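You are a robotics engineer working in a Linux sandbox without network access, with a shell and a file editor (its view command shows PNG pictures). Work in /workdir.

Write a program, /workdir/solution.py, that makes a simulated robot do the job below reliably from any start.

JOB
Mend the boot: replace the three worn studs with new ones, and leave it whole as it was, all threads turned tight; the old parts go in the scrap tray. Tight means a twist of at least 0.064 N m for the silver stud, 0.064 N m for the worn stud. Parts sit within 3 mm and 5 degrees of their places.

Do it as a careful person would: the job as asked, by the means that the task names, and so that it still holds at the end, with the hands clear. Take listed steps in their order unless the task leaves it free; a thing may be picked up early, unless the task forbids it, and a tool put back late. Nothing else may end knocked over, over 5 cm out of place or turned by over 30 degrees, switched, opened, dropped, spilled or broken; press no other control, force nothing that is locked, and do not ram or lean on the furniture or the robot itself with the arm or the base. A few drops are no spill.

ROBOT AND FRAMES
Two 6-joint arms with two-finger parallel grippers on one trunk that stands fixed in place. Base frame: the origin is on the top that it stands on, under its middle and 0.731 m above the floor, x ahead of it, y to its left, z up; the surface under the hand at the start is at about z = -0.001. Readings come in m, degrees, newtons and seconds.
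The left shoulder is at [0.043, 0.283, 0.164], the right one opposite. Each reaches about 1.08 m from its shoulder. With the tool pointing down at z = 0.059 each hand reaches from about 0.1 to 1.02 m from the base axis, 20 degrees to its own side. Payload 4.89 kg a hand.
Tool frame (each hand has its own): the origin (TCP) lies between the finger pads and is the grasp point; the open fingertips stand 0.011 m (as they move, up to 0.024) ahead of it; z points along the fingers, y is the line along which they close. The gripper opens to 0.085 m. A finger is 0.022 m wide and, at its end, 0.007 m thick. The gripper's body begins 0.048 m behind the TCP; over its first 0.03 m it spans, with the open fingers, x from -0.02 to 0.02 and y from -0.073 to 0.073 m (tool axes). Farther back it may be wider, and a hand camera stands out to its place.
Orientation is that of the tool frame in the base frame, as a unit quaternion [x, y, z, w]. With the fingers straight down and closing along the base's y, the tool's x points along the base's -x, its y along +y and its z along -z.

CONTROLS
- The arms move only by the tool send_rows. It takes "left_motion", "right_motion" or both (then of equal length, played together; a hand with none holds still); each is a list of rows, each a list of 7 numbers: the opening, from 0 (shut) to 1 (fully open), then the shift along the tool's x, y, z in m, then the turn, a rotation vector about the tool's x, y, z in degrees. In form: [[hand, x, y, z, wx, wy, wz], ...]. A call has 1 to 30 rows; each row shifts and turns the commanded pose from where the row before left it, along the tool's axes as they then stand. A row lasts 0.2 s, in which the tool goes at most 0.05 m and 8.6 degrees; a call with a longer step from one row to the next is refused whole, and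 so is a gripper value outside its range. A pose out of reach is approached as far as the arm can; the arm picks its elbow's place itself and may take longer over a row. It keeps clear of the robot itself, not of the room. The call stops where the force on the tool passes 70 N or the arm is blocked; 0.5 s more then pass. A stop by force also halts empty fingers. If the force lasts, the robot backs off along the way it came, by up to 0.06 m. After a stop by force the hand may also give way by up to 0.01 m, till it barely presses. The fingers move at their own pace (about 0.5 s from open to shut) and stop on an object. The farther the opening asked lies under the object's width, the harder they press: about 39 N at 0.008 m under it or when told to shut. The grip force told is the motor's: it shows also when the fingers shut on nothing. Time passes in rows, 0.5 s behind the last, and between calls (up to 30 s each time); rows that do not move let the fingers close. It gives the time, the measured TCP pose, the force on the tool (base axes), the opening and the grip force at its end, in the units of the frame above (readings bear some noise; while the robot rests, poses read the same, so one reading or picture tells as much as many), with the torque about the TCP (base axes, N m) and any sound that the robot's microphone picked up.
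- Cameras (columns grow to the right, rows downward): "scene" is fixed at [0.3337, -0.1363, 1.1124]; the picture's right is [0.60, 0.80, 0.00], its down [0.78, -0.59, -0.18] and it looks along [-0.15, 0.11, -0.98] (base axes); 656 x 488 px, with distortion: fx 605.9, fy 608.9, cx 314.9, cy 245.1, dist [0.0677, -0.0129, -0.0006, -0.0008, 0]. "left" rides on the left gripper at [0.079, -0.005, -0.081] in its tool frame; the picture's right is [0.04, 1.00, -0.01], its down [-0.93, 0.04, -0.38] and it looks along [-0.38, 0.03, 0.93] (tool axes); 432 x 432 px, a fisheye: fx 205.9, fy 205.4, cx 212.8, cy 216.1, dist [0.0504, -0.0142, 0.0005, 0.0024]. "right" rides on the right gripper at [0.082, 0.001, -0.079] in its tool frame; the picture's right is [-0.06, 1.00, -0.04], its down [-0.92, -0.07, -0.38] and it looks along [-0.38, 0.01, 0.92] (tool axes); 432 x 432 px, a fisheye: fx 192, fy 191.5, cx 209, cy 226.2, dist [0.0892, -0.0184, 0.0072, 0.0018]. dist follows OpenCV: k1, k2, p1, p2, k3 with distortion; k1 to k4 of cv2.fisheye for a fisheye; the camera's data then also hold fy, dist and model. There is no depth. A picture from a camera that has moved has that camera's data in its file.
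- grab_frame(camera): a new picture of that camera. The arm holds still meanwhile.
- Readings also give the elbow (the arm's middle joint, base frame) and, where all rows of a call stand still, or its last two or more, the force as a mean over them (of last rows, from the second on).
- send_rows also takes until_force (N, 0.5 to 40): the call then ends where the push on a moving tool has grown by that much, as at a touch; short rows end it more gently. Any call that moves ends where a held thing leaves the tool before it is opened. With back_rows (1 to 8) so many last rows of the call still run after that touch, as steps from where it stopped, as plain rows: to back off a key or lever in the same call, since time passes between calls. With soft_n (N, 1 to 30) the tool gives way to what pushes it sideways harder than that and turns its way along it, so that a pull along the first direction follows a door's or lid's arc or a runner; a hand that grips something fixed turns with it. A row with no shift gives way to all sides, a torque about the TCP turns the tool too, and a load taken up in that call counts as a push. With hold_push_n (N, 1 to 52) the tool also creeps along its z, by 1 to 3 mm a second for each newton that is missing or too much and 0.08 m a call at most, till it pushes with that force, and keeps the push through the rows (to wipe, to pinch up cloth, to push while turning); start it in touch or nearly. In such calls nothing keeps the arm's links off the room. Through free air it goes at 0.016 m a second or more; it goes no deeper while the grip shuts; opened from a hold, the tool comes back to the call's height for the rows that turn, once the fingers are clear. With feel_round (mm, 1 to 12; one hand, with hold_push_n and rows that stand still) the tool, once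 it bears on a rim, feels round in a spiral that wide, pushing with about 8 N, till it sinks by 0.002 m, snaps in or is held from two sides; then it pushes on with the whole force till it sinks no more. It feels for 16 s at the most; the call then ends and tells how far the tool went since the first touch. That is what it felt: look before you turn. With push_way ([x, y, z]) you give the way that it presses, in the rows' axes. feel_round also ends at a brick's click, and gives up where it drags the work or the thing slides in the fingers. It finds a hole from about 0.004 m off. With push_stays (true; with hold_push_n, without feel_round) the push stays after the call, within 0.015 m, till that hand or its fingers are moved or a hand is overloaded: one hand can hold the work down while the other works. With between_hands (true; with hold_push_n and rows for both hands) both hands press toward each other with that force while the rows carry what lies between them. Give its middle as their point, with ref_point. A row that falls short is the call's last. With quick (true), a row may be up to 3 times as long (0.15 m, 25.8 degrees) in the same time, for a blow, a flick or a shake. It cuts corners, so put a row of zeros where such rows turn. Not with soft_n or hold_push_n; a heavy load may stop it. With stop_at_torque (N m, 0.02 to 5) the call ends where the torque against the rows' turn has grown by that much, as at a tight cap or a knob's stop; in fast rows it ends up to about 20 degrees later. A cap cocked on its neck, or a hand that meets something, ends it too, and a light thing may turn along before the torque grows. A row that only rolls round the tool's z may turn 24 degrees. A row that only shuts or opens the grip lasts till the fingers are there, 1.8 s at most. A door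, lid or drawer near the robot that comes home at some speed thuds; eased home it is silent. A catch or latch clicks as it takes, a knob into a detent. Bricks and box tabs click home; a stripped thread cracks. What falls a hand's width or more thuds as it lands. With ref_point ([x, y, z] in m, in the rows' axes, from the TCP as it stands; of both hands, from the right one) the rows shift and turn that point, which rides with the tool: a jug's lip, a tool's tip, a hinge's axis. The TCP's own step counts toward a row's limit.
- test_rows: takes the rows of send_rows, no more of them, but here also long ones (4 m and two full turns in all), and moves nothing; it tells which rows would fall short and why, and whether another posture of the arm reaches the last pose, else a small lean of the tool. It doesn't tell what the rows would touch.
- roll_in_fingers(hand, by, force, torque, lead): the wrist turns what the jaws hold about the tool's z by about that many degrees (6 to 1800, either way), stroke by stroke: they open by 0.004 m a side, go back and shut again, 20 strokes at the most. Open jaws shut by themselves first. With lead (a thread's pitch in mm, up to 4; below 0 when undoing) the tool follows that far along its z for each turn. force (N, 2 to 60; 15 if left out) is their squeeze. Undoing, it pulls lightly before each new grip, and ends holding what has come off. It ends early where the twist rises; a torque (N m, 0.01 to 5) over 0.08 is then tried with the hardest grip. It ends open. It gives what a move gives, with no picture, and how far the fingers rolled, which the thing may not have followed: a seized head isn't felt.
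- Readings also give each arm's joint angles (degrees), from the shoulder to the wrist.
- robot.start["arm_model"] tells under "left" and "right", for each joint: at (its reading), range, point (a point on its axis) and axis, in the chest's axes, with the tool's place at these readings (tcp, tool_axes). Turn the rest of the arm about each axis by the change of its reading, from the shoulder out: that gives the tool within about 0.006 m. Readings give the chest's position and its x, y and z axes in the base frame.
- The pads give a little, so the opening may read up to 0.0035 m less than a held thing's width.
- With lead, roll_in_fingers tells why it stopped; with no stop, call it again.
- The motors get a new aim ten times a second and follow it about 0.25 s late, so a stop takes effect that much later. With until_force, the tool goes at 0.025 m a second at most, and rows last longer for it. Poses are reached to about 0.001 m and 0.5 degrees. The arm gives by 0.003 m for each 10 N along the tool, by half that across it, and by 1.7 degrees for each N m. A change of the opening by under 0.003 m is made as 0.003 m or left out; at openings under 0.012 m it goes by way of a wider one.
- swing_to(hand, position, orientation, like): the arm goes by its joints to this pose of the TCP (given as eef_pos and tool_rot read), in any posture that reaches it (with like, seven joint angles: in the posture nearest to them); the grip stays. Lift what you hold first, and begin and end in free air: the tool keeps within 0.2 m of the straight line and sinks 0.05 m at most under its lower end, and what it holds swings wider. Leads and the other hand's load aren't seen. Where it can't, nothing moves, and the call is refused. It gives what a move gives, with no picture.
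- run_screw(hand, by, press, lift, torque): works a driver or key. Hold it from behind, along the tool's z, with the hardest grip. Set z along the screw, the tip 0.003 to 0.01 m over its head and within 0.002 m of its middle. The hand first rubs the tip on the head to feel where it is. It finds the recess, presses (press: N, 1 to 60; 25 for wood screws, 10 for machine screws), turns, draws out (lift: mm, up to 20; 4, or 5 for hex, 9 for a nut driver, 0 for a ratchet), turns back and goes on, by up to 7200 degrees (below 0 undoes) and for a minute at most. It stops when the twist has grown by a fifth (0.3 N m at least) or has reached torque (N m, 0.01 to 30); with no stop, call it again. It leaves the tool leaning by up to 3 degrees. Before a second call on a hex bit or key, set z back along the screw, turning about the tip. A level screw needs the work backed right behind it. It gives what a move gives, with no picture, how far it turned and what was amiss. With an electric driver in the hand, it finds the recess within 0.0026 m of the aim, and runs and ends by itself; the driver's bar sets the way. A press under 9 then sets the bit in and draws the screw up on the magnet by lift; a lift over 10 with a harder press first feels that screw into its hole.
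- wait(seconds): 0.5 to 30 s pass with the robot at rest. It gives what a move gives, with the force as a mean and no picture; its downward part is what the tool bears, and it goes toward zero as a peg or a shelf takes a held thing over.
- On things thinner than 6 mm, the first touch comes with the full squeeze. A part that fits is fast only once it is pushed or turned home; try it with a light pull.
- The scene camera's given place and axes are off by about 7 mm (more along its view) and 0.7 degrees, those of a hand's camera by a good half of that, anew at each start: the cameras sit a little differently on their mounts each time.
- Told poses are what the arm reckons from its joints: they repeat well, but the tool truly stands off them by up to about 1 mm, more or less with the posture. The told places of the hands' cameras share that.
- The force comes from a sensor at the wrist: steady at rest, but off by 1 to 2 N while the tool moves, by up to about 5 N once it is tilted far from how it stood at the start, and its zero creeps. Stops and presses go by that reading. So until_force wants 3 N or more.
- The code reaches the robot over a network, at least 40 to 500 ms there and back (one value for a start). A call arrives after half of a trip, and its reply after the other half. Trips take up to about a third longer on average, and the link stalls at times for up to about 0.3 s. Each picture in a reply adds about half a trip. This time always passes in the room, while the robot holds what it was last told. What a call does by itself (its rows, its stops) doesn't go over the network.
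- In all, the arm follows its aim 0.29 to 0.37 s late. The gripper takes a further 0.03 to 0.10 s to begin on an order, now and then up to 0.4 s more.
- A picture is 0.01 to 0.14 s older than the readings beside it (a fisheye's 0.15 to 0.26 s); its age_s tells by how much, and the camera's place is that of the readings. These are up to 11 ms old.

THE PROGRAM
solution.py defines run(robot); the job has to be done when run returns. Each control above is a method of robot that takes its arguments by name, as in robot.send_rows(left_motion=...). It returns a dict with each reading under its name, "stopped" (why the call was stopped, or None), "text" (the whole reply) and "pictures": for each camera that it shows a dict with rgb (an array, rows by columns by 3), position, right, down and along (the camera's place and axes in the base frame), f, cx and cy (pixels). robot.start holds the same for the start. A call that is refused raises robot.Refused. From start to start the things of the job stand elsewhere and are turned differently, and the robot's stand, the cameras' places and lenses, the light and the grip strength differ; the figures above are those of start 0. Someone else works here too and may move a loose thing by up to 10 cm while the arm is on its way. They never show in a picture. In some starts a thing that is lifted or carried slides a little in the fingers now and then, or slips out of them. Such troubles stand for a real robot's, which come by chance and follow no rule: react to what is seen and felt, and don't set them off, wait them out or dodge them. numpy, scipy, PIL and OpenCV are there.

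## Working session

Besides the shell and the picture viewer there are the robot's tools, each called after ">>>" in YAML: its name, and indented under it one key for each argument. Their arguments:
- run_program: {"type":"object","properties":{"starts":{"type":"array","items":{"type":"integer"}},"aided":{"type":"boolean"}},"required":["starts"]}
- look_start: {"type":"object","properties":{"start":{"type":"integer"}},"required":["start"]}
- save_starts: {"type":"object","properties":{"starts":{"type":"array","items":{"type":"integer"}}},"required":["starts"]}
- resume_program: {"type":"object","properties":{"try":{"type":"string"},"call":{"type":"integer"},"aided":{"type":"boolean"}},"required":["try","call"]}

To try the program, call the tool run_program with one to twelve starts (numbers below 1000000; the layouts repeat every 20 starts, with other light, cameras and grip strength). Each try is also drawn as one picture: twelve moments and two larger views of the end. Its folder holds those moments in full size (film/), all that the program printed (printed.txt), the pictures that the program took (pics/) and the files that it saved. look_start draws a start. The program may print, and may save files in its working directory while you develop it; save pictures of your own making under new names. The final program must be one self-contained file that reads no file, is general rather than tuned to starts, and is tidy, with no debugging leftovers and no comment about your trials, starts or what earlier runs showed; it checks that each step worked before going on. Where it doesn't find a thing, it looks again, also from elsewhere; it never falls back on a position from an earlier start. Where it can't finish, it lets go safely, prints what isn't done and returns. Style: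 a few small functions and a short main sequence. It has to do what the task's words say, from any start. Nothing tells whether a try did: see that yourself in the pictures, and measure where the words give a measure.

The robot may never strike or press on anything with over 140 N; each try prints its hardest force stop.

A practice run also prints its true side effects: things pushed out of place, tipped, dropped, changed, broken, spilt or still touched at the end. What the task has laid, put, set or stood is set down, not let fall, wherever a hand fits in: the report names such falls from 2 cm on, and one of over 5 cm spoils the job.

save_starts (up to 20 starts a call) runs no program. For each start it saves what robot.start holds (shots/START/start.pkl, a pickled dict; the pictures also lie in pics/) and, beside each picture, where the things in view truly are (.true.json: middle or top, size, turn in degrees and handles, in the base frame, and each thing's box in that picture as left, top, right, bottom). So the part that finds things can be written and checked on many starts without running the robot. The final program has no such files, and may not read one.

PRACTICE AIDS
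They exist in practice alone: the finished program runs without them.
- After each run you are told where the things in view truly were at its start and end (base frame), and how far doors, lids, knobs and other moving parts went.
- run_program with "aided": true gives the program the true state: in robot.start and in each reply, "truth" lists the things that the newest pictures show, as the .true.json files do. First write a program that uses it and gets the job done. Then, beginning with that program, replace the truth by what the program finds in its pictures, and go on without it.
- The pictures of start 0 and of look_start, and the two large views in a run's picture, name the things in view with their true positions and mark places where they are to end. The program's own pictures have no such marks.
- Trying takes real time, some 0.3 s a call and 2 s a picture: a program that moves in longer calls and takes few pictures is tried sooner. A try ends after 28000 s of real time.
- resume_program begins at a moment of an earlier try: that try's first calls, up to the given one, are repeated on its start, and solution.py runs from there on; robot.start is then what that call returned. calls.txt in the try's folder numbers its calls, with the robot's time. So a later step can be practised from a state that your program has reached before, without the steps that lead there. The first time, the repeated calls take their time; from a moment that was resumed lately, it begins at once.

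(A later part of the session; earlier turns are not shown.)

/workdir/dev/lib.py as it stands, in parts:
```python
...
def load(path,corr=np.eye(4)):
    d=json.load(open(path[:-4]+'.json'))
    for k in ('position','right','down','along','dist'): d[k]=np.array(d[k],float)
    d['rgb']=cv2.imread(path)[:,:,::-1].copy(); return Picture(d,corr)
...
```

```bash
cd /workdir; mkdir -p data; for d in runs/012_start[123] runs/013*; do n=${d##*start}; cp $d/data.pkl data/$n.pkl; grep -H -E 'SETBACK|cal|real|>>' $d/log.txt; done; ls -la data | head -5
```

```text
runs/013_start0/log.txt:real 61.21540403366089
runs/013_start10/log.txt:  #3 t=5.0/3 r13  p=[0.3239, -0.2843, 0.4512] F=[0.5, 0.1, 0.4] Tz=0.0 w=0.0851 gf=0.0 j6=15.3 STOP >> the right wrist leant on something, up to 95 N | hardest press of base, trunk or arm so far: 87 N | stopped in row 4 (right hand): the arm was blocked (hand on something outside); the commanded pose is now the measured one
runs/013_start11/log.txt:real 62.02803039550781
runs/013_start12/log.txt:real 63.309056997299194
runs/013_start13/log.txt:real 65.00620079040527
runs/013_start14/log.txt:real 78.3428463935852
runs/013_start4/log.txt:real 61.56743049621582
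runs/013_start5/log.txt:real 69.94919157028198
runs/013_start6/log.txt:real 60.42505216598511
runs/013_start7/log.txt:real 62.73615527153015
runs/013_start8/log.txt:real 63.35749673843384
runs/013_start9/log.txt:real 65.11393475532532
total 164756
drwxr-xr-x  2 agent agent     4096 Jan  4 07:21 .
drwxr-xr-x 10 agent agent     4096 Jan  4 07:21 ..
-rw-r--r--  1 agent agent 12046421 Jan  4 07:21 0.pkl
-rw-r--r--  1 agent agent 12046429 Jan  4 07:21 1.pklgrep: runs/012_start1/log.txt: No such file or directory
grep: runs/012_start2/log.txt: No such file or directory
grep: runs/012_start3/log.txt: No such file or directory
cp: cannot stat 'runs/013_start10/data.pkl': No such file or directory
```

```bash
cd /workdir && ls -la . src dev data runs | head -120 && cat src/00_head.py src/10_geom.py
```

```text
.:
total 64
drwxr-xr-x 10 agent agent  4096 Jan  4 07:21 .
drwxr-xr-x 22 root  root   4096 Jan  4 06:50 ..
drwxr-xr-x  2 agent agent  4096 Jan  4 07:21 data
drwxr-xr-x  2 agent agent  4096 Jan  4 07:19 dev
drwxr-xr-x  2 agent agent  4096 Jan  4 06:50 pics
drwxr-xr-x 28 agent agent  4096 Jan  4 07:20 runs
drwxr-xr-x 22 agent agent  4096 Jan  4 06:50 shots
-rw-r--r--  1 agent agent 24003 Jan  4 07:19 solution.py
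drwxr-xr-x  2 agent agent  4096 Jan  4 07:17 src
drwxr-xr-x  3 agent agent  4096 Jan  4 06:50 start0
drwxr-xr-x  2 agent agent  4096 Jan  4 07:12 tmp

data:
total 164756
drwxr-xr-x  2 agent agent     4096 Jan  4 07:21 .
drwxr-xr-x 10 agent agent     4096 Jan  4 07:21 ..
-rw-r--r--  1 agent agent 12046421 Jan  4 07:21 0.pkl
-rw-r--r--  1 agent agent 12046429 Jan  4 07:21 1.pkl
-rw-r--r--  1 agent agent 12046548 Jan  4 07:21 11.pkl
-rw-r--r--  1 agent agent 12046423 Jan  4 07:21 12.pkl
-rw-r--r--  1 agent agent 12046431 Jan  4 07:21 13.pkl
-rw-r--r--  1 agent agent 12046405 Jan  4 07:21 14.pkl
-rw-r--r--  1 agent agent 12046291 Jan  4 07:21 2.pkl
-rw-r--r--  1 agent agent 12046428 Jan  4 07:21 3.pkl
-rw-r--r--  1 agent agent 12046433 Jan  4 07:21 4.pkl
-rw-r--r--  1 agent agent 12046427 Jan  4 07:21 5.pkl
-rw-r--r--  1 agent agent 12046544 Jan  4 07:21 6.pkl
-rw-r--r--  1 agent agent 12046544 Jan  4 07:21 7.pkl
-rw-r--r--  1 agent agent 12046404 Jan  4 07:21 8.pkl
-rw-r--r--  1 agent agent 12046692 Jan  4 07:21 9.pkl

dev:
total 44
drwxr-xr-x  2 agent agent 4096 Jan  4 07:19 .
drwxr-xr-x 10 agent agent 4096 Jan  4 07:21 ..
-rw-r--r--  1 agent agent 3947 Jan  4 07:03 base.py
-rw-r--r--  1 agent agent 1088 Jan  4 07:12 cam.py
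-rw-r--r--  1 agent agent 1667 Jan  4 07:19 collect.py
-rw-r--r--  1 agent agent  570 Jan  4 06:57 crop.py
-rw-r--r--  1 agent agent 1667 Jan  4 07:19 e1.py
-rw-r--r--  1 agent agent 3158 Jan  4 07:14 feas.py
-rw-r--r--  1 agent agent 1468 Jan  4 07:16 lib.py
-rw-r--r--  1 agent agent 1991 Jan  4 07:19 log.py
-rw-r--r--  1 agent agent  572 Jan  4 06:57 mont.py

runs:
total 112
drwxr-xr-x 28 agent agent 4096 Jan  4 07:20 .
drwxr-xr-x 10 agent agent 4096 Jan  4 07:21 ..
drwxr-xr-x  2 agent agent 4096 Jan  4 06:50 002_start0
drwxr-xr-x  4 agent agent 4096 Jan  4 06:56 003_start0
drwxr-xr-x  4 agent agent 4096 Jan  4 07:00 004_start0
drwxr-xr-x  4 agent agent 4096 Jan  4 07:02 005_start0
drwxr-xr-x  3 agent agent 4096 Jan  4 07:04 006_start0
drwxr-xr-x  4 agent agent 4096 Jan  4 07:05 007_start0
drwxr-xr-x  4 agent agent 4096 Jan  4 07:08 008_start0
drwxr-xr-x  4 agent agent 4096 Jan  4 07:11 009_start0
drwxr-xr-x  4 agent agent 4096 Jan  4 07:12 010_start0
drwxr-xr-x  4 agent agent 4096 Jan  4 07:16 011_start0
drwxr-xr-x  4 agent agent 4096 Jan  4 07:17 012_start0
drwxr-xr-x  4 agent agent 4096 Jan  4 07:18 012_start1
drwxr-xr-x  4 agent agent 4096 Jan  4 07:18 012_start2
drwxr-xr-x  4 agent agent 4096 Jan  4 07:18 012_start3
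drwxr-xr-x  4 agent agent 4096 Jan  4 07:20 013_start0
drwxr-xr-x  4 agent agent 4096 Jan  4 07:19 013_start10
drwxr-xr-x  4 agent agent 4096 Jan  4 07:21 013_start11
drwxr-xr-x  4 agent agent 4096 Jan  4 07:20 013_start12
drwxr-xr-x  4 agent agent 4096 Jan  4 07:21 013_start13
drwxr-xr-x  4 agent agent 4096 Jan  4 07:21 013_start14
drwxr-xr-x  4 agent agent 4096 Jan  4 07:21 013_start4
drwxr-xr-x  4 agent agent 4096 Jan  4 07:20 013_start5
drwxr-xr-x  4 agent agent 4096 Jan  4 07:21 013_start6
drwxr-xr-x  4 agent agent 4096 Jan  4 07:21 013_start7
drwxr-xr-x  4 agent agent 4096 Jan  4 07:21 013_start8
drwxr-xr-x  4 agent agent 4096 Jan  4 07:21 013_start9

src:
total 40
drwxr-xr-x  2 agent agent 4096 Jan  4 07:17 .
drwxr-xr-x 10 agent agent 4096 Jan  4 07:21 ..
-rw-r--r--  1 agent agent  463 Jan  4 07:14 00_head.py
-rw-r--r--  1 agent agent 6398 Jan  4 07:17 10_geom.py
-rw-r--r--  1 agent agent 1934 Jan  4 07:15 20_camera.py
-rw-r--r--  1 agent agent 4909 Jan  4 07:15 40_arm.py
-rw-r--r--  1 agent agent 6641 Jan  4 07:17 50_plan.py
"""Replace the three worn studs of an upturned boot.

The right arm is stowed upright and the left arm does the work. Each worn stud is unscrewed and set
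in the scrap tray. A new stud that lies on its side is first stood in the stud block, so that it can
be taken from above, screwed in and tightened. Lengths are in metres and angles in degrees.
"""
import cv2
import numpy as np
from scipy import ndimage, optimize
from scipy.spatial.transform import Rotation

# A stud's frame has its origin under the hexagon, z towards the tip and x through a corner.
FLATS, CORNERS, HEX_HEIGHT, STUD_HEIGHT = 0.0153, 0.0177, 0.009, 0.018
THREAD_LENGTH, PITCH = 0.006, 0.0008
BLOCK_SIZE, BLOCK_HOLES = (0.15, 0.05, 0.018), (-0.05, 0.0, 0.05)
TRAY_SIZE, TRAY_FLOOR = (0.13, 0.09, 0.022), 0.004
SEAT_HEIGHT = 0.147
SEATS = np.array([[-0.098, -0.0205], [-0.098, 0.0205], [0.0284, -0.0292], [0.0284, 0.0292],
                  [0.088, -0.0258], [0.088, 0.0202]])

FINGERTIP = 0.0237                      # ahead of the TCP while the jaws are on a stud
WIDE, LOOSE, HOLD = 0.030, 0.024, 0.009  # openings: to approach, between strokes, to hold
X, Y, Z = np.eye(3)
DOWN = np.diag([-1.0, 1.0, -1.0])


class Setback(Exception):
    """A step did not work out."""


# ---------------------------------------------------------------- geometry

def turn(axis, angle):
    return cv2.Rodrigues(np.radians(angle) * axis)[0]


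def pose(position=(0, 0, 0), rotation=np.eye(3)):
    frame = np.eye(4)
    frame[:3, :3], frame[:3, 3] = rotation, position
    return frame


def spun(axis, angle):
    return pose(rotation=turn(axis, angle))


def lifted(frame, height):
    return pose(height * Z) @ frame


def apply(frame, points):
    return np.asarray(points) @ frame[:3, :3].T + frame[:3, 3]


def heading(vector):
    return np.degrees(np.arctan2(vector[1], vector[0]))


def gap(a, b):
    """Level distance between two points."""
    return np.hypot(a[0] - b[0], a[1] - b[1])


def between(a, b, share):
    swing = Rotation.from_matrix(a[:3, :3].T @ b[:3, :3]).as_rotvec()
    return pose(a[:3, 3] + share * (b[:3, 3] - a[:3, 3]),
                a[:3, :3] @ Rotation.from_rotvec(share * swing).as_matrix())


def beads(a, b, radius, count):
    """Spheres (x, y, z, radius) along a line."""
    return np.column_stack([np.linspace(a, b, count), np.full(count, radius)])


def box(frame, low, high, rounding=0.0):
    low, high = np.array(low, float), np.array(high, float)
    return np.linalg.inv(frame @ pose((low + high) / 2)), (high - low) / 2, rounding


class Obstacles:
    """A set of boxes to keep away from."""

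    def __init__(self, boxes):
        self.frames, self.halves, self.roundings = (np.array(part) for part in zip(*boxes))

    def distance(self, points):
        local = points @ self.frames[:, :3, :3].transpose(0, 2, 1) + self.frames[:, None, :3, 3]
        out = np.abs(local) - self.halves[:, None]
        distance = np.linalg.norm(np.maximum(out, 0), axis=2) + np.minimum(out.max(axis=2), 0)
        return (distance - self.roundings[:, None]).min(axis=0)


class Linkage:
    """Kinematics of one arm, in the elbow-up posture that it starts in."""

    def __init__(self, start, side):
        model = start["arm_model"][side]
        point, axis = np.array(model["point"]), np.array(model["axis"])
        flat = point - np.outer(point @ axis[1], axis[1])
        self.sign = 1 if side == "right" else -1
        self.base = point[0] + start["chest position"]
        self.upper, self.fore = np.linalg.norm(flat[3] - flat[1]), np.linalg.norm(flat[4] - flat[3])
        self.offset = abs((point[5] - point[0]) @ axis[1])
        self.wrist = abs((point[6] - point[5]) @ axis[5])
        self.hand = abs((model["tcp"] - point[5]) @ axis[6])
        self.limits = np.array(model["range"])[[0, 1, 3, 4, 5, 6]] + [2, -2]

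    def chain(self, q):
        """The tool's pose, the elbow, the forearm's end and the sideways axis of the arm."""
        plane = turn(Z, self.sign * q[0])
        elbow = self.base + plane @ turn(Y, q[1]) @ Z * self.upper
        end = elbow + plane @ turn(Y, q[1] + q[2]) @ Z * self.fore
        wrist = plane @ turn(Y, q[1] + q[2] - q[3])
        axes = wrist @ turn(X, self.sign * (90 - q[4])) @ DOWN @ turn(Z, self.sign * q[5])
        side = self.sign * plane @ Y
        tcp = end + side * self.offset + wrist @ X * self.wrist + axes @ Z * self.hand
        return pose(tcp, axes), elbow, end, side

    def joints(self, tool):
        """The joint angles for a pose of the tool, or None where it is out of reach."""
        centre = tool[:3, 3] - tool[:3, 2] * self.hand - self.base
        if np.hypot(*centre[:2]) < 1.2 * self.offset:
            return None
        yaw = heading(centre) - self.sign * np.degrees(np.arcsin(self.offset / np.hypot(*centre[:2])))
        plane = turn(Z, -yaw)
        pitch, lean, roll = Rotation.from_matrix(plane @ tool[:3, :3] @ DOWN).as_euler("YXZ", degrees=True)
        ahead, _, up = plane @ centre - turn(Y, pitch) @ X * self.wrist
        cosine = (ahead ** 2 + up ** 2 - self.upper ** 2 - self.fore ** 2) / (2 * self.upper * self.fore)
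        if abs(cosine) > 0.96:
            return None
        bend = np.arccos(cosine)
        shoulder = np.degrees(np.arctan2(ahead, up)
                              - np.arctan2(self.fore * np.sin(bend), self.upper + self.fore * cosine))
        q = np.array([self.sign * yaw, shoulder, np.degrees(bend), shoulder + np.degrees(bend) - pitch,
                      90 - self.sign * lean, -self.sign * roll])
        return q if np.all((q > self.limits[:, 0]) & (q < self.limits[:, 1])) else None

    def spheres(self, q):
        tool, elbow, end, side = self.chain(q)
        knuckle, centre = end + side * self.offset, apply(tool, -Z * self.hand)
        return np.vstack([beads(self.base + side * self.offset, elbow + side * self.offset, 0.08, 6),
                          beads(elbow, elbow, 0.075, 1), beads(elbow, end, 0.05, 8),
                          beads(end - side * 0.02, knuckle, 0.053, 4),
                          beads(knuckle + 0.2 * (knuckle - centre), centre, 0.053, 3)])


def hand_spheres(opening, camera):
    """Spheres that cover the gripper and its camera, in the tool's frame."""
    half = opening / 2
    tips = [[x, s * (half + 0.0035), FINGERTIP - 0.0035, 0.004] for s in (-1, 1) for x in (-0.0075, 0, 0.0075)]
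    fingers = [[x, s * (half + 0.007), z, 0.008] for s in (-1, 1) for x in (-0.004, 0.004) for z in (0.008, -0.005)]
    links = [[0, s * y, z, 0.02] for s in (-1, 1) for y, z in ((0.032, -0.03), (0.044, -0.05), (0.054, -0.072))]
    body = [[0, 0, z, 0.044] for z in (-0.09, -0.125, -0.16, -0.2, -0.26)]
    plug = [[-0.052, y, z, 0.009] for y in (-0.015, 0.015) for z in (-0.092, -0.12)]
    return np.array(tips + fingers + links + body + plug + [[*apply(camera, -0.02 * Z), 0.027]])
```

```bash
cd /workdir && cat src/20_camera.py src/40_arm.py src/50_plan.py
```

```text
# ---------------------------------------------------------------- pictures

class Picture:
    """A camera's picture, with its lens and its place."""

    def __init__(self, data, correction=np.eye(4)):
        self.data = data
        self.rgb = np.asarray(data["rgb"], np.float32)
        axes = Rotation.from_matrix(np.column_stack([data["right"], data["down"], data["along"]]))
        self.told = pose(data["position"], axes.as_matrix())
        self.place = self.told @ correction

    def pixels(self, points, place=None):
        place = self.place if place is None else place
        x, y, z = np.moveaxis((points - place[:3, 3]) @ place[:3, :3], -1, 0)
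        k = self.data["dist"]
        if self.data["model"] == "fisheye":
            radius = np.hypot(x, y) + 1e-12
            angle = np.arctan2(radius, z)
            a2 = angle ** 2
            scale = angle * (1 + a2 * (k[0] + a2 * (k[1] + a2 * (k[2] + a2 * k[3])))) / radius
            u, v = x * scale, y * scale
        else:
            x, y = x / z, y / z
            r2 = x * x + y * y
            scale = 1 + r2 * (k[0] + r2 * (k[1] + r2 * k[4]))
            u = x * scale + 2 * k[2] * x * y + k[3] * (r2 + 2 * x * x)
            v = y * scale + k[2] * (r2 + 2 * y * y) + 2 * k[3] * x * y
        return np.stack([self.data["f"] * u + self.data["cx"], self.data["fy"] * v + self.data["cy"]], -1)

    def at(self, points, image=None):
        """The picture's values at a two-dimensional array of points."""
        where = self.pixels(points).astype(np.float32)
        return cv2.remap(self.rgb if image is None else image, where, None, cv2.INTER_LINEAR)


def grid(frame, half_x, half_y, step):
    """Points of a frame's xy plane, x along the rows."""
    x, y = np.meshgrid(*(np.arange(-round(h / step), round(h / step) + 1) * step for h in (half_x, half_y)),
                       indexing="ij")
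    return apply(frame, np.dstack([x, y, 0 * x]))


# ---------------------------------------------------------------- moving

class Arm:
    """One arm: its readings and its moves."""

    def __init__(self, robot, side):
        self.robot, self.side, self.reply = robot, side, robot.start
        self.linkage = Linkage(robot.start, side)
        self.opening = min(self.width, 0.085)
        self.camera = np.linalg.inv(self.tool) @ Picture(robot.start["pictures"][side]).told
        self.correction = np.eye(4)

    def read(self, name):
        return np.array(self.reply[f"{self.side}_{name}"])

    @property
    def tool(self):
        return pose(self.read("eef_pos"), Rotation.from_quat(self.read("tool_rot")).as_matrix())

    @property
    def joints(self):
        return self.read("joint angles")[[0, 1, 3, 4, 5, 6]]

    @property
    def width(self):
        return float(self.read("gripper_width"))

    @property
    def force(self):
        return self.read("mean force" if f"{self.side}_mean force" in self.reply else "ft_force")

    @property
    def roll(self):
        """The wrist's angle, growing as a stud is screwed in."""
        return self.linkage.sign * self.joints[5]

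    @property
    def holding(self):
        return self.read("finger_force") > 4 and self.width > self.opening + 0.002

    def row(self, shift=(0, 0, 0), swing=(0, 0, 0)):
        return [round(self.opening / 0.085, 4), *map(float, shift), *map(float, swing)]

    def jaws(self, opening):
        self.opening = opening
        return [self.row()]

    def twist(self, angle, advance=0.0, pace=23.5):
        """Rows that roll the tool about its axis."""
        count = max(1, int(np.ceil(abs(angle) / pace)))
        steps = np.diff(np.round(np.linspace(0, advance, count + 1), 4))
        return [self.row((0, 0, step), (0, 0, angle / count)) for step in steps]

    def send(self, rows, **options):
        """Play the rows; returns why they were stopped, or None."""
        for first in range(0, len(rows), 30):
            self.reply = self.robot.send_rows(**{f"{self.side}_motion": rows[first:first + 30]}, **options)
            if self.reply["stopped"]:
                return self.reply["stopped"]
        return None

    def rows_through(self, path, step=0.045, pace=8.0):
        """Rows through a list of poses, in the steps of 0.1 mm that the controls take."""
        rows, here = [], self.tool
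        for start, goal in zip([here] + path, path):
            count = int(np.ceil(row_count(start, goal, step, pace) + 1e-6))
            for i in range(count):
                move = np.linalg.inv(here) @ between(start, goal, (i + 1) / count)
                shift = np.round(move[:3, 3], 4)
                swing = np.round(Rotation.from_matrix(move[:3, :3]).as_rotvec(degrees=True), 2)
                here = here @ pose(shift, Rotation.from_rotvec(swing, degrees=True).as_matrix())
                rows.append(self.row(shift, swing))
        return rows

    def follow(self, path, step=0.045):
        stop = self.send(self.rows_through(path, step))
        if stop:
            raise Setback(stop)

    def settle(self, goal, tolerance=0.00025):
        """Move to a nearby pose and work off what the arm falls short or overshoots."""
        self.follow([goal], 0.01)
        for _ in range(3):
            if np.abs(self.tool[:3, 3] - goal[:3, 3]).max() > tolerance:
                self.follow([between(self.tool, goal, 0.6)])

    def touch(self, depth, force=3.0):
        """Sink until something is met; returns whether it was."""
        return bool(self.send(self.rows_through([lifted(self.tool, -depth)], 0.001), until_force=force))

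    def sweep(self, start, goal):
        """Poses, each within a row of the last, along a straight line in joint space."""
        count = int(np.abs(goal - start).max() / 0.8) + 2
        fine = [self.linkage.chain(q)[0] for q in np.linspace(start, goal, count)]
        path = [fine[0]]
        for this, following in zip(fine[1:], fine[2:]):
            if row_count(path[-1], following) > 0.97:
                path.append(this)
        return path[1:] + [fine[-1]]

    def look(self):
        self.reply = self.robot.wait(seconds=0.5)
        return Picture(self.robot.grab_frame(camera=self.side)["pictures"][self.side], self.correction)


def row_count(a, b, step=0.045, pace=8.0):
    angle = np.degrees(np.arccos(np.clip((np.trace(a[:3, :3].T @ b[:3, :3]) - 1) / 2, -1, 1)))
    return max(np.linalg.norm(b[:3, 3] - a[:3, 3]) / step, angle / pace)


def stow(arm):
    """Draw the spare arm in, stand it upright and turn its shoulder away from the work."""
    for q in ([0, -5, 85, 80, 90, 0], [0, -25, 100, 75, 90, 0], [0, -25, 50, 25, 90, 90],
              [0, 0, 18, 18, 90, 90], [90, 0, 18, 18, 90, 90]):
        arm.follow(arm.sweep(arm.joints, np.array(q, float)))
    if np.abs(arm.joints - q).max() > 5:
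        raise Setback("the spare arm did not reach its place")


class Bench:
    """What is known of the table and the things on it."""

    def __init__(self, spare):
        self.height = -0.005
        self.boot = self.tray = self.block = None
        self.loose, self.filled = [], set(range(len(BLOCK_HOLES)))
        foot, base = pose(spare.linkage.base * [1, 1, 0]), pose()
        self.fixed = [box(pose(s[:3]), 0 * Z, 0 * Z, s[3]) for s in spare.linkage.spheres(spare.joints)[:9]] + [
            box(foot, 0 * Z, 0.17 * Z, 0.062), box(foot, -0.01 * Z, -0.01 * Z, 0.078),
            box(foot, (-0.1, -0.1, -0.02), (0.1, 0.1, 0)), box(spare.tool, -0.25 * Z, -0.08 * Z, 0.11),
            # the robot's mast: its foot, its bracket and its leaning pole
            box(base, (-0.015, 0, 0), (-0.015, 0, 0.04), 0.053),
            box(base, (-0.12, -0.026, 0.083), (0.076, 0.026, 0.114)),
            box(pose(0.11 * Z, turn(Y, -14)), 0 * Z, Z, 0.025),
            # the bounds of the work space: ahead, beside the spare arm and overhead
            box(base, (0.61, -1, 0), (1, 1, 1)), box(base, (-1, -1, 0), (1, -0.5, 1)),
            box(base, (0.35, -1, 0.76), (1, 1, 1))]

    def obstacles(self, without=None):
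        """Everything in the way, leaving out a stud at the given point."""
        boxes = self.fixed + [box(pose(), (-1, -1, -1), (1, 1, self.height))]
        studs = [apply(stud, 0.006 * Z) for stud in self.loose]
        if self.boot is not None:
            sole = SEAT_HEIGHT - 0.007
            boxes += [box(self.boot, (-0.142, -0.06, 0), (0.078, 0.06, 0.013)),
                      box(self.boot, (-0.125, -0.028, 0), (0, 0.028, sole - 0.01), 0.01),
                      box(self.boot, (0.005, -0.038, 0.07), (0.095, 0.036, sole - 0.01), 0.01),
                      box(self.boot, (0.09, -0.025, 0.1), (0.132, 0.02, sole - 0.01), 0.01)]
            studs += [self.seat(i) + 0.008 * Z for i in range(len(SEATS))]
        if self.block is not None:
            boxes += [box(self.block, np.multiply(BLOCK_SIZE, (-0.5, -0.5, 0)), np.multiply(BLOCK_SIZE, (0.5, 0.5, 1)))]
            studs += [self.hole(i) + 0.008 * Z for i in self.filled]
        if self.tray is not None:
            x, y, rim = np.multiply(TRAY_SIZE, (0.5, 0.5, 1)) - 0.002
            boxes += [box(self.tray, low, high, 0.002) for s in (-1, 1) for low, high in (
                ((s * x, -y, 0), (s * x, y, rim)), ((-x, s * y, 0), (x, s * y, rim)))]
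        return Obstacles(boxes + [box(pose(p), 0 * Z, 0 * Z, 0.012) for p in studs
                                  if without is None or np.linalg.norm(p - without) > 0.015])

    def seat(self, index):
        return apply(self.boot, [*SEATS[index], SEAT_HEIGHT])

    def hole(self, index):
        return apply(self.block, [BLOCK_HOLES[index], 0, BLOCK_SIZE[2]])


class Planner:
    """Finds poses and paths on which the arm and the hand keep clear of the obstacles."""

    def __init__(self, arm, obstacles):
        self.arm, self.obstacles = arm, obstacles
        self.hand = hand_spheres(arm.width, arm.camera)
        if arm.holding:
            self.hand = np.vstack([self.hand, [0, 0, FINGERTIP, 0.013]])

    def room(self, tool, q=None):
        """The least clearance in a pose; negative where it cannot be taken."""
        q = self.arm.linkage.joints(tool) if q is None else q
        if q is None or abs(q[4] - 90) > 65 or not -25 < q[3] < 165:
            return -1.0
        links = self.arm.linkage.spheres(q)
        distance = self.obstacles.distance(np.vstack([apply(tool, self.hand[:, :3]), links[:, :3]]))
        return (distance - np.concatenate([self.hand[:, 3], links[:, 3] + 0.005])).min()

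    def exits(self, tool):
        """Poses in free air that can be reached from a pose by going up or backing off."""
        found, least = [], min(self.room(tool), 0.004) - 0.002
        for way in (Z, (Z - tool[:3, 2]) / 2, -tool[:3, 2]):
            for i in range(31):
                here = pose(way * 0.01 * i) @ tool
                room = self.room(here)
                if room < least or (i and here[2, 3] > 0.36):
                    break
                if room > 0.015 and i % 3 == 0:
                    found.append(here)
            if found and found[-1][2, 3] > 0.22:
                break
        return sorted(found, key=lambda here: here[2, 3])

    def route(self, goal):
        """A clear path from where the tool is to a pose, or None."""
        linkage, outs, ins = self.arm.linkage, self.exits(self.arm.tool), self.exits(goal)
        for height in np.arange(0, 0.37, 0.04) if outs and ins else ():
            out, over = (next((p for p in poses if p[2, 3] >= height), poses[-1]) for poses in (outs, ins))
            start, end = linkage.joints(out), linkage.joints(over)
            count = int(np.abs((end - start) * [1, 1, 1, 0.5, 0.5, 0.2]).max()) + 2
            if all(self.room(linkage.chain(q)[0], q) > 0.014 for q in np.linspace(start, end, count)):
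                return [out, out] + self.arm.sweep(start, end) + [over, goal]
        return None

    def ranked(self, options, least=0.003):
        """Of (cost, pose) pairs, the poses that can be taken: the roomiest and nearest first."""
        scored = []
        for cost, tool in options:
            room = self.room(tool)
            if room > least:
                travel = np.abs(self.arm.linkage.joints(tool) - self.arm.joints).max()
                scored.append((cost + 0.008 / min(room, 0.02) + travel / 400, tool))
        return [tool for _, tool in sorted(scored, key=lambda pair: pair[0])]

    def go(self, options, least=0.003):
        """Move to the best of the poses that there is a path to, and return it."""
        for tool in self.ranked(options, least)[:12]:
            path = self.route(tool)
            if path:
                self.arm.follow(path)
                return tool
        raise Setback("no clear way for the arm")


def view(arm, bench, point, distance, slant=(0, 0)):
    """Take a picture of a point from about that far above it, or from as near as there is room."""
    planner, options = Planner(arm, bench.obstacles()), []
    for farther in (0, 0.03, 0.07, 0.12, 0.17):
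        for aside in (0 * Z, 0.3 * X, -0.3 * X, 0.3 * Y, -0.3 * Y):
            eye = point + (distance + farther) * (Z + aside + [*slant, 0])
            if planner.obstacles.distance(np.linspace(point, eye, 20)[4:]).min() > 0.008:
                cost = farther * 15 + np.linalg.norm(aside)
                axes = [turn(Z, yaw) @ DOWN for yaw in range(0, 360, 30)]
                options += [(cost, pose(eye - a @ arm.camera[:3, 3], a)) for a in axes]
    planner.go(options, 0.008)
    return arm.look()
```

```bash
cd /workdir && cat dev/log.py dev/lib.py dev/collect.py
```

```text
import time, pickle
np.set_printoptions(precision=4,suppress=True,linewidth=200)
class Logged:
    def __init__(s,robot,verbose=True):
        s.r=robot; s.start=robot.start; s.Refused=robot.Refused; s.n=0; s.t0=time.time(); s.truth=robot.start.get('truth'); s.verbose=verbose
    def __getattr__(s,name):
        def call(**kw):
            rep=getattr(s.r,name)(**kw); s.n+=1
            if name=='grab_frame':
                s.truth=rep.get('truth',s.truth); return rep
            if 'clock' not in rep: return rep
            k='right' if 'right_motion' in kw else 'left'
            extra=[l[:150] for l in rep['text'].split('\n') if not l.startswith(('left_','right_','chest','clock','right joints','left joints','stops so')) and 'changed by as much' not in l]
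            opts={a:b for a,b in kw.items() if 'motion' not in a}
            if (s.verbose and name!='wait') or extra:
                print(f"  #{s.n} t={rep['clock']}/{time.time()-s.t0:.0f} {k[0]}{len(kw.get(k+'_motion',[]))} {opts or ''} p={rep[k+'_eef_pos']} F={rep.get(k+'_mean force',rep[k+'_ft_force'])} Tz={rep[k+'_wrist_torque'][2]} w={rep[k+'_gripper_width']} gf={rep[k+'_finger_force']} j6={rep[k+'_joint angles'][6]}"+(' STOP' if rep['stopped'] else '')+(' >> '+' | '.join(extra) if extra else ''),flush=True)
            return rep
        return call
def true_frames(T):
    ly=[t for t in T if t['name']=='silver stud' and t['tilt']>60]; z0=ly[0]['foot_top_z'][0]
    st=[t for t in T if t['name']=='silver stud' and t['tilt']==0 and t['centre'][2]<0.1][0]
    w=np.array([t['centre'] for t in T if t['name']=='worn stud']); by=[t['yaw'] for t in T if t['name']=='worn stud'][0]
    boot=pose([0,0,z0],turn(Z,by)); boot[:2,3]=w[:,:2].mean(0)-turn(Z,by)[:2,:2]@SEATS[[0,3,4]].mean(0)
    tr=[t for t in T if t['name']=='scrap tray' and 'top' in t][0]; tray=pose([*tr['top'][:2],z0],turn(Z,tr['yaw']))
    return z0,boot,tray,st,ly
def tofile():
    import sys
    sys.stdout=open('log.txt','w',buffering=1)
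import glob,json,pickle,sys,os
for _f in sorted(glob.glob('/workdir/src/*.py')): exec(compile(open(_f).read(),_f,'exec'))
np.set_printoptions(precision=4,suppress=True,linewidth=200)
def load(path,corr=np.eye(4)):
    d=json.load(open(path[:-4]+'.json'))
    for k in ('position','right','down','along','dist'): d[k]=np.array(d[k],float)
    d['rgb']=cv2.imread(path)[:,:,::-1].copy(); return Picture(d,corr)
def bgr(im,s=1,g=1.0): 
    im=(255*(np.clip(im,0,255)/255.)**g).astype(np.uint8)
    if im.ndim==2: im=np.dstack([im]*3)
    return cv2.resize(im[:,:,::-1].copy(),None,fx=s,fy=s,interpolation=cv2.INTER_CUBIC)
def line(im,pic,P,s=1,col=(0,255,0),off=(0,0)):
    P=np.array(P,float); Q=np.vstack([np.linspace(a,b,8) for a,b in zip(P,P[1:])])
    cv2.polylines(im,[np.round(((pic.pixels(Q)-off+0.5)*s-0.5)*16).astype(np.int32)],False,col,1,cv2.LINE_AA,4)
def drawbox(im,pic,b,s=1,col=(0,255,0)):
    F=np.linalg.inv(b[0]); h=b[1]
    for ax in range(3):
        for u in (-1,1):
            for v in (-1,1):
                a=np.roll([-1,u,v],ax)*h; c=np.roll([1,u,v],ax)*h
                line(im,pic,apply(F,[a,c]),s,col)
def sheet(ims,cols,out='tmp/a.png'):
    h=max(i.shape[0] for i in ims); w=max(i.shape[1] for i in ims); rows=(len(ims)+cols-1)//cols
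    M=np.zeros((rows*h,cols*w,3),np.uint8)
    for k,i in enumerate(ims): M[k//cols*h:k//cols*h+i.shape[0],k%cols*w:k%cols*w+i.shape[1]]=i
    cv2.imwrite(out,M)
exec(open('/workdir/dev/log.py').read())
def run(robot):
    robot=Logged(robot,False); tofile()
    z0,boot,tray,st,ly=true_frames(robot.truth)
    r=Arm(robot,'right'); a=Arm(robot,'left')
    D={'start':robot.start,'pics':[]}
    def keep(tag,p): D['pics'].append((tag,p.data,a.tool,robot.truth))
    stow(r); keep('scene',Picture(robot.grab_frame(camera='scene')['pictures']['scene']))
    b=Bench(r); b.height=z0; b.boot=boot; b.tray=tray; b.loose=[pose(t['centre']) for t in ly]
    a.jaws(WIDE); a.follow([pose([0.4,a.tool[1,3],0.35],DOWN)])
    def V(tag,*args):
        t=time.process_time()
        try: keep(tag,view(a,b,*args)); print(tag,a.tool[:3,3],a.joints,round(time.process_time()-t,2))
        except Setback as e: print(tag,'SETBACK',e)
    V('over',np.array([0.25,-0.15,0]),0.38)
    V('over',np.array([*st['centre'][:2],0]),0.22)
    bl=[t for t in robot.truth if t['name']=='stud block'][0]; b.block=pose([*bl['centre'][:2],z0],turn(Z,bl['yaw']))
    for t in ly:
        V('lying',np.array(t['centre']),0.13)
        V('lying',np.array(t['centre']),0.13,(0.4,-0.3))
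    for yaw,h,dx in ((-150,0.08,0),(-105,0.13,0.0),(-60,0.08,0.0),(-15,0.13,0.0),(30,0.08,0),(-60,0.08,0.07)):
        try:
            Planner(a,b.obstacles()).go([(np.hypot(x,y)*20+z*20,pose(b.hole(1)+[dx+x,y,h+z],turn(Z,yaw)@DOWN)) for x in (0,0.03) for y in (-0.03,0,0.03) for z in (0,0.04)],0.008); keep('cal',a.look())
        except Setback as e: print('cal',yaw,e)
    V('over',np.array([0.38,-0.08,0]),0.28)
    V('boot',(b.seat(3)+b.seat(4))/2,0.15)
    V('boot',b.seat(0),0.15,(0,-0.3))
    V('over',np.array([0.14,0,0]),0.28)
    pickle.dump(D,open('data.pkl','wb'))
    print('real',time.time()-robot.t0)
```

```bash
cd /workdir && ls runs/013_start10 runs/013_start10/film runs/013_start10/pics; cat runs/013_start10/log.txt | cut -c1-400 | head -20; python3 - <<'E'
import json
for f in ['shots/10/pics/000_scene.true.json']:
    print(json.dumps(json.load(open(f)))[:3500])
E
```

```text
runs/013_start10:
calls.txt
film
film.png
log.txt
pics
printed.txt
solution.py

runs/013_start10/film:
00_0s.png
01_0s.png
02_0s.png
03_5s.png
04_5s.png
05_5s.png
06_5s.png
07_5s.png
08_5s.png
09_5s.png
10_5s.png
11_5s.png

runs/013_start10/pics:
000_left.json
000_left.png
000_right.json
000_right.png
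000_scene.json
000_scene.png
  #3 t=5.0/3 r13  p=[0.3239, -0.2843, 0.4512] F=[0.5, 0.1, 0.4] Tz=0.0 w=0.0851 gf=0.0 j6=15.3 STOP >> the right wrist leant on something, up to 95 N | hardest press of base, trunk or arm so far: 87 N | stopped in row 4 (right hand): the arm was blocked (hand on something outside); the commanded pose is now the measured one
{"time_s": 0.0, "things": [{"name": "silver stud", "centre": [0.085, -0.153, 0.005], "size": [0.015, 0.018, 0.024], "yaw": -149.0, "tilt": 90, "foot_top_z": [-0.003, 0.013], "box": [252, 262, 264, 276]}, {"name": "silver stud", "centre": [0.203, 0.116, 0.151], "size": [0.015, 0.018, 0.024], "yaw": -86.0, "tilt": 0, "foot_top_z": [0.139, 0.163], "box": [446, 317, 460, 331]}, {"name": "silver stud", "centre": [0.163, -0.013, 0.151], "size": [0.015, 0.018, 0.024], "yaw": -86.0, "tilt": 0, "foot_top_z": [0.139, 0.163], "box": [347, 290, 360, 304]}, {"name": "silver stud", "centre": [0.141, -0.26, 0.021], "size": [0.015, 0.018, 0.024], "yaw": 48.0, "tilt": 0, "foot_top_z": [0.009, 0.033], "box": [182, 298, 193, 310]}, {"name": "silver stud", "centre": [0.084, -0.113, 0.005], "size": [0.015, 0.018, 0.024], "yaw": 71.0, "tilt": 90, "foot_top_z": [-0.003, 0.013], "box": [276, 262, 291, 273]}, {"name": "silver stud", "centre": [0.216, -0.069, 0.151], "size": [0.015, 0.018, 0.024], "yaw": -86.0, "tilt": 0, "foot_top_z": [0.139, 0.163], "box": [307, 330, 319, 345]}, {"name": "worn stud", "centre": [0.162, 0.113, 0.151], "size": [0.015, 0.018, 0.024], "yaw": -86.0, "tilt": 0, "foot_top_z": [0.139, 0.163], "box": [441, 287, 454, 301]}, {"name": "worn stud", "centre": [0.221, -0.009, 0.151], "size": [0.015, 0.018, 0.024], "yaw": -86.0, "tilt": 0, "foot_top_z": [0.139, 0.163], "box": [352, 332, 366, 346]}, {"name": "worn stud", "centre":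 [0.17, -0.073, 0.151], "size": [0.015, 0.018, 0.024], "yaw": -86.0, "tilt": 0, "foot_top_z": [0.139, 0.163], "box": [303, 296, 316, 310]}, {"name": "scrap tray", "top": [0.272, -0.252, 0.001], "size": [0.124, 0.084], "yaw": -85.0}, {"name": "scrap tray", "centre": [0.272, -0.252, 0.008], "size": [0.13, 0.09, 0.022], "yaw": -85.0, "tilt": 0, "foot_top_z": [-0.003, 0.019], "box": [145, 356, 238, 428]}]}
```

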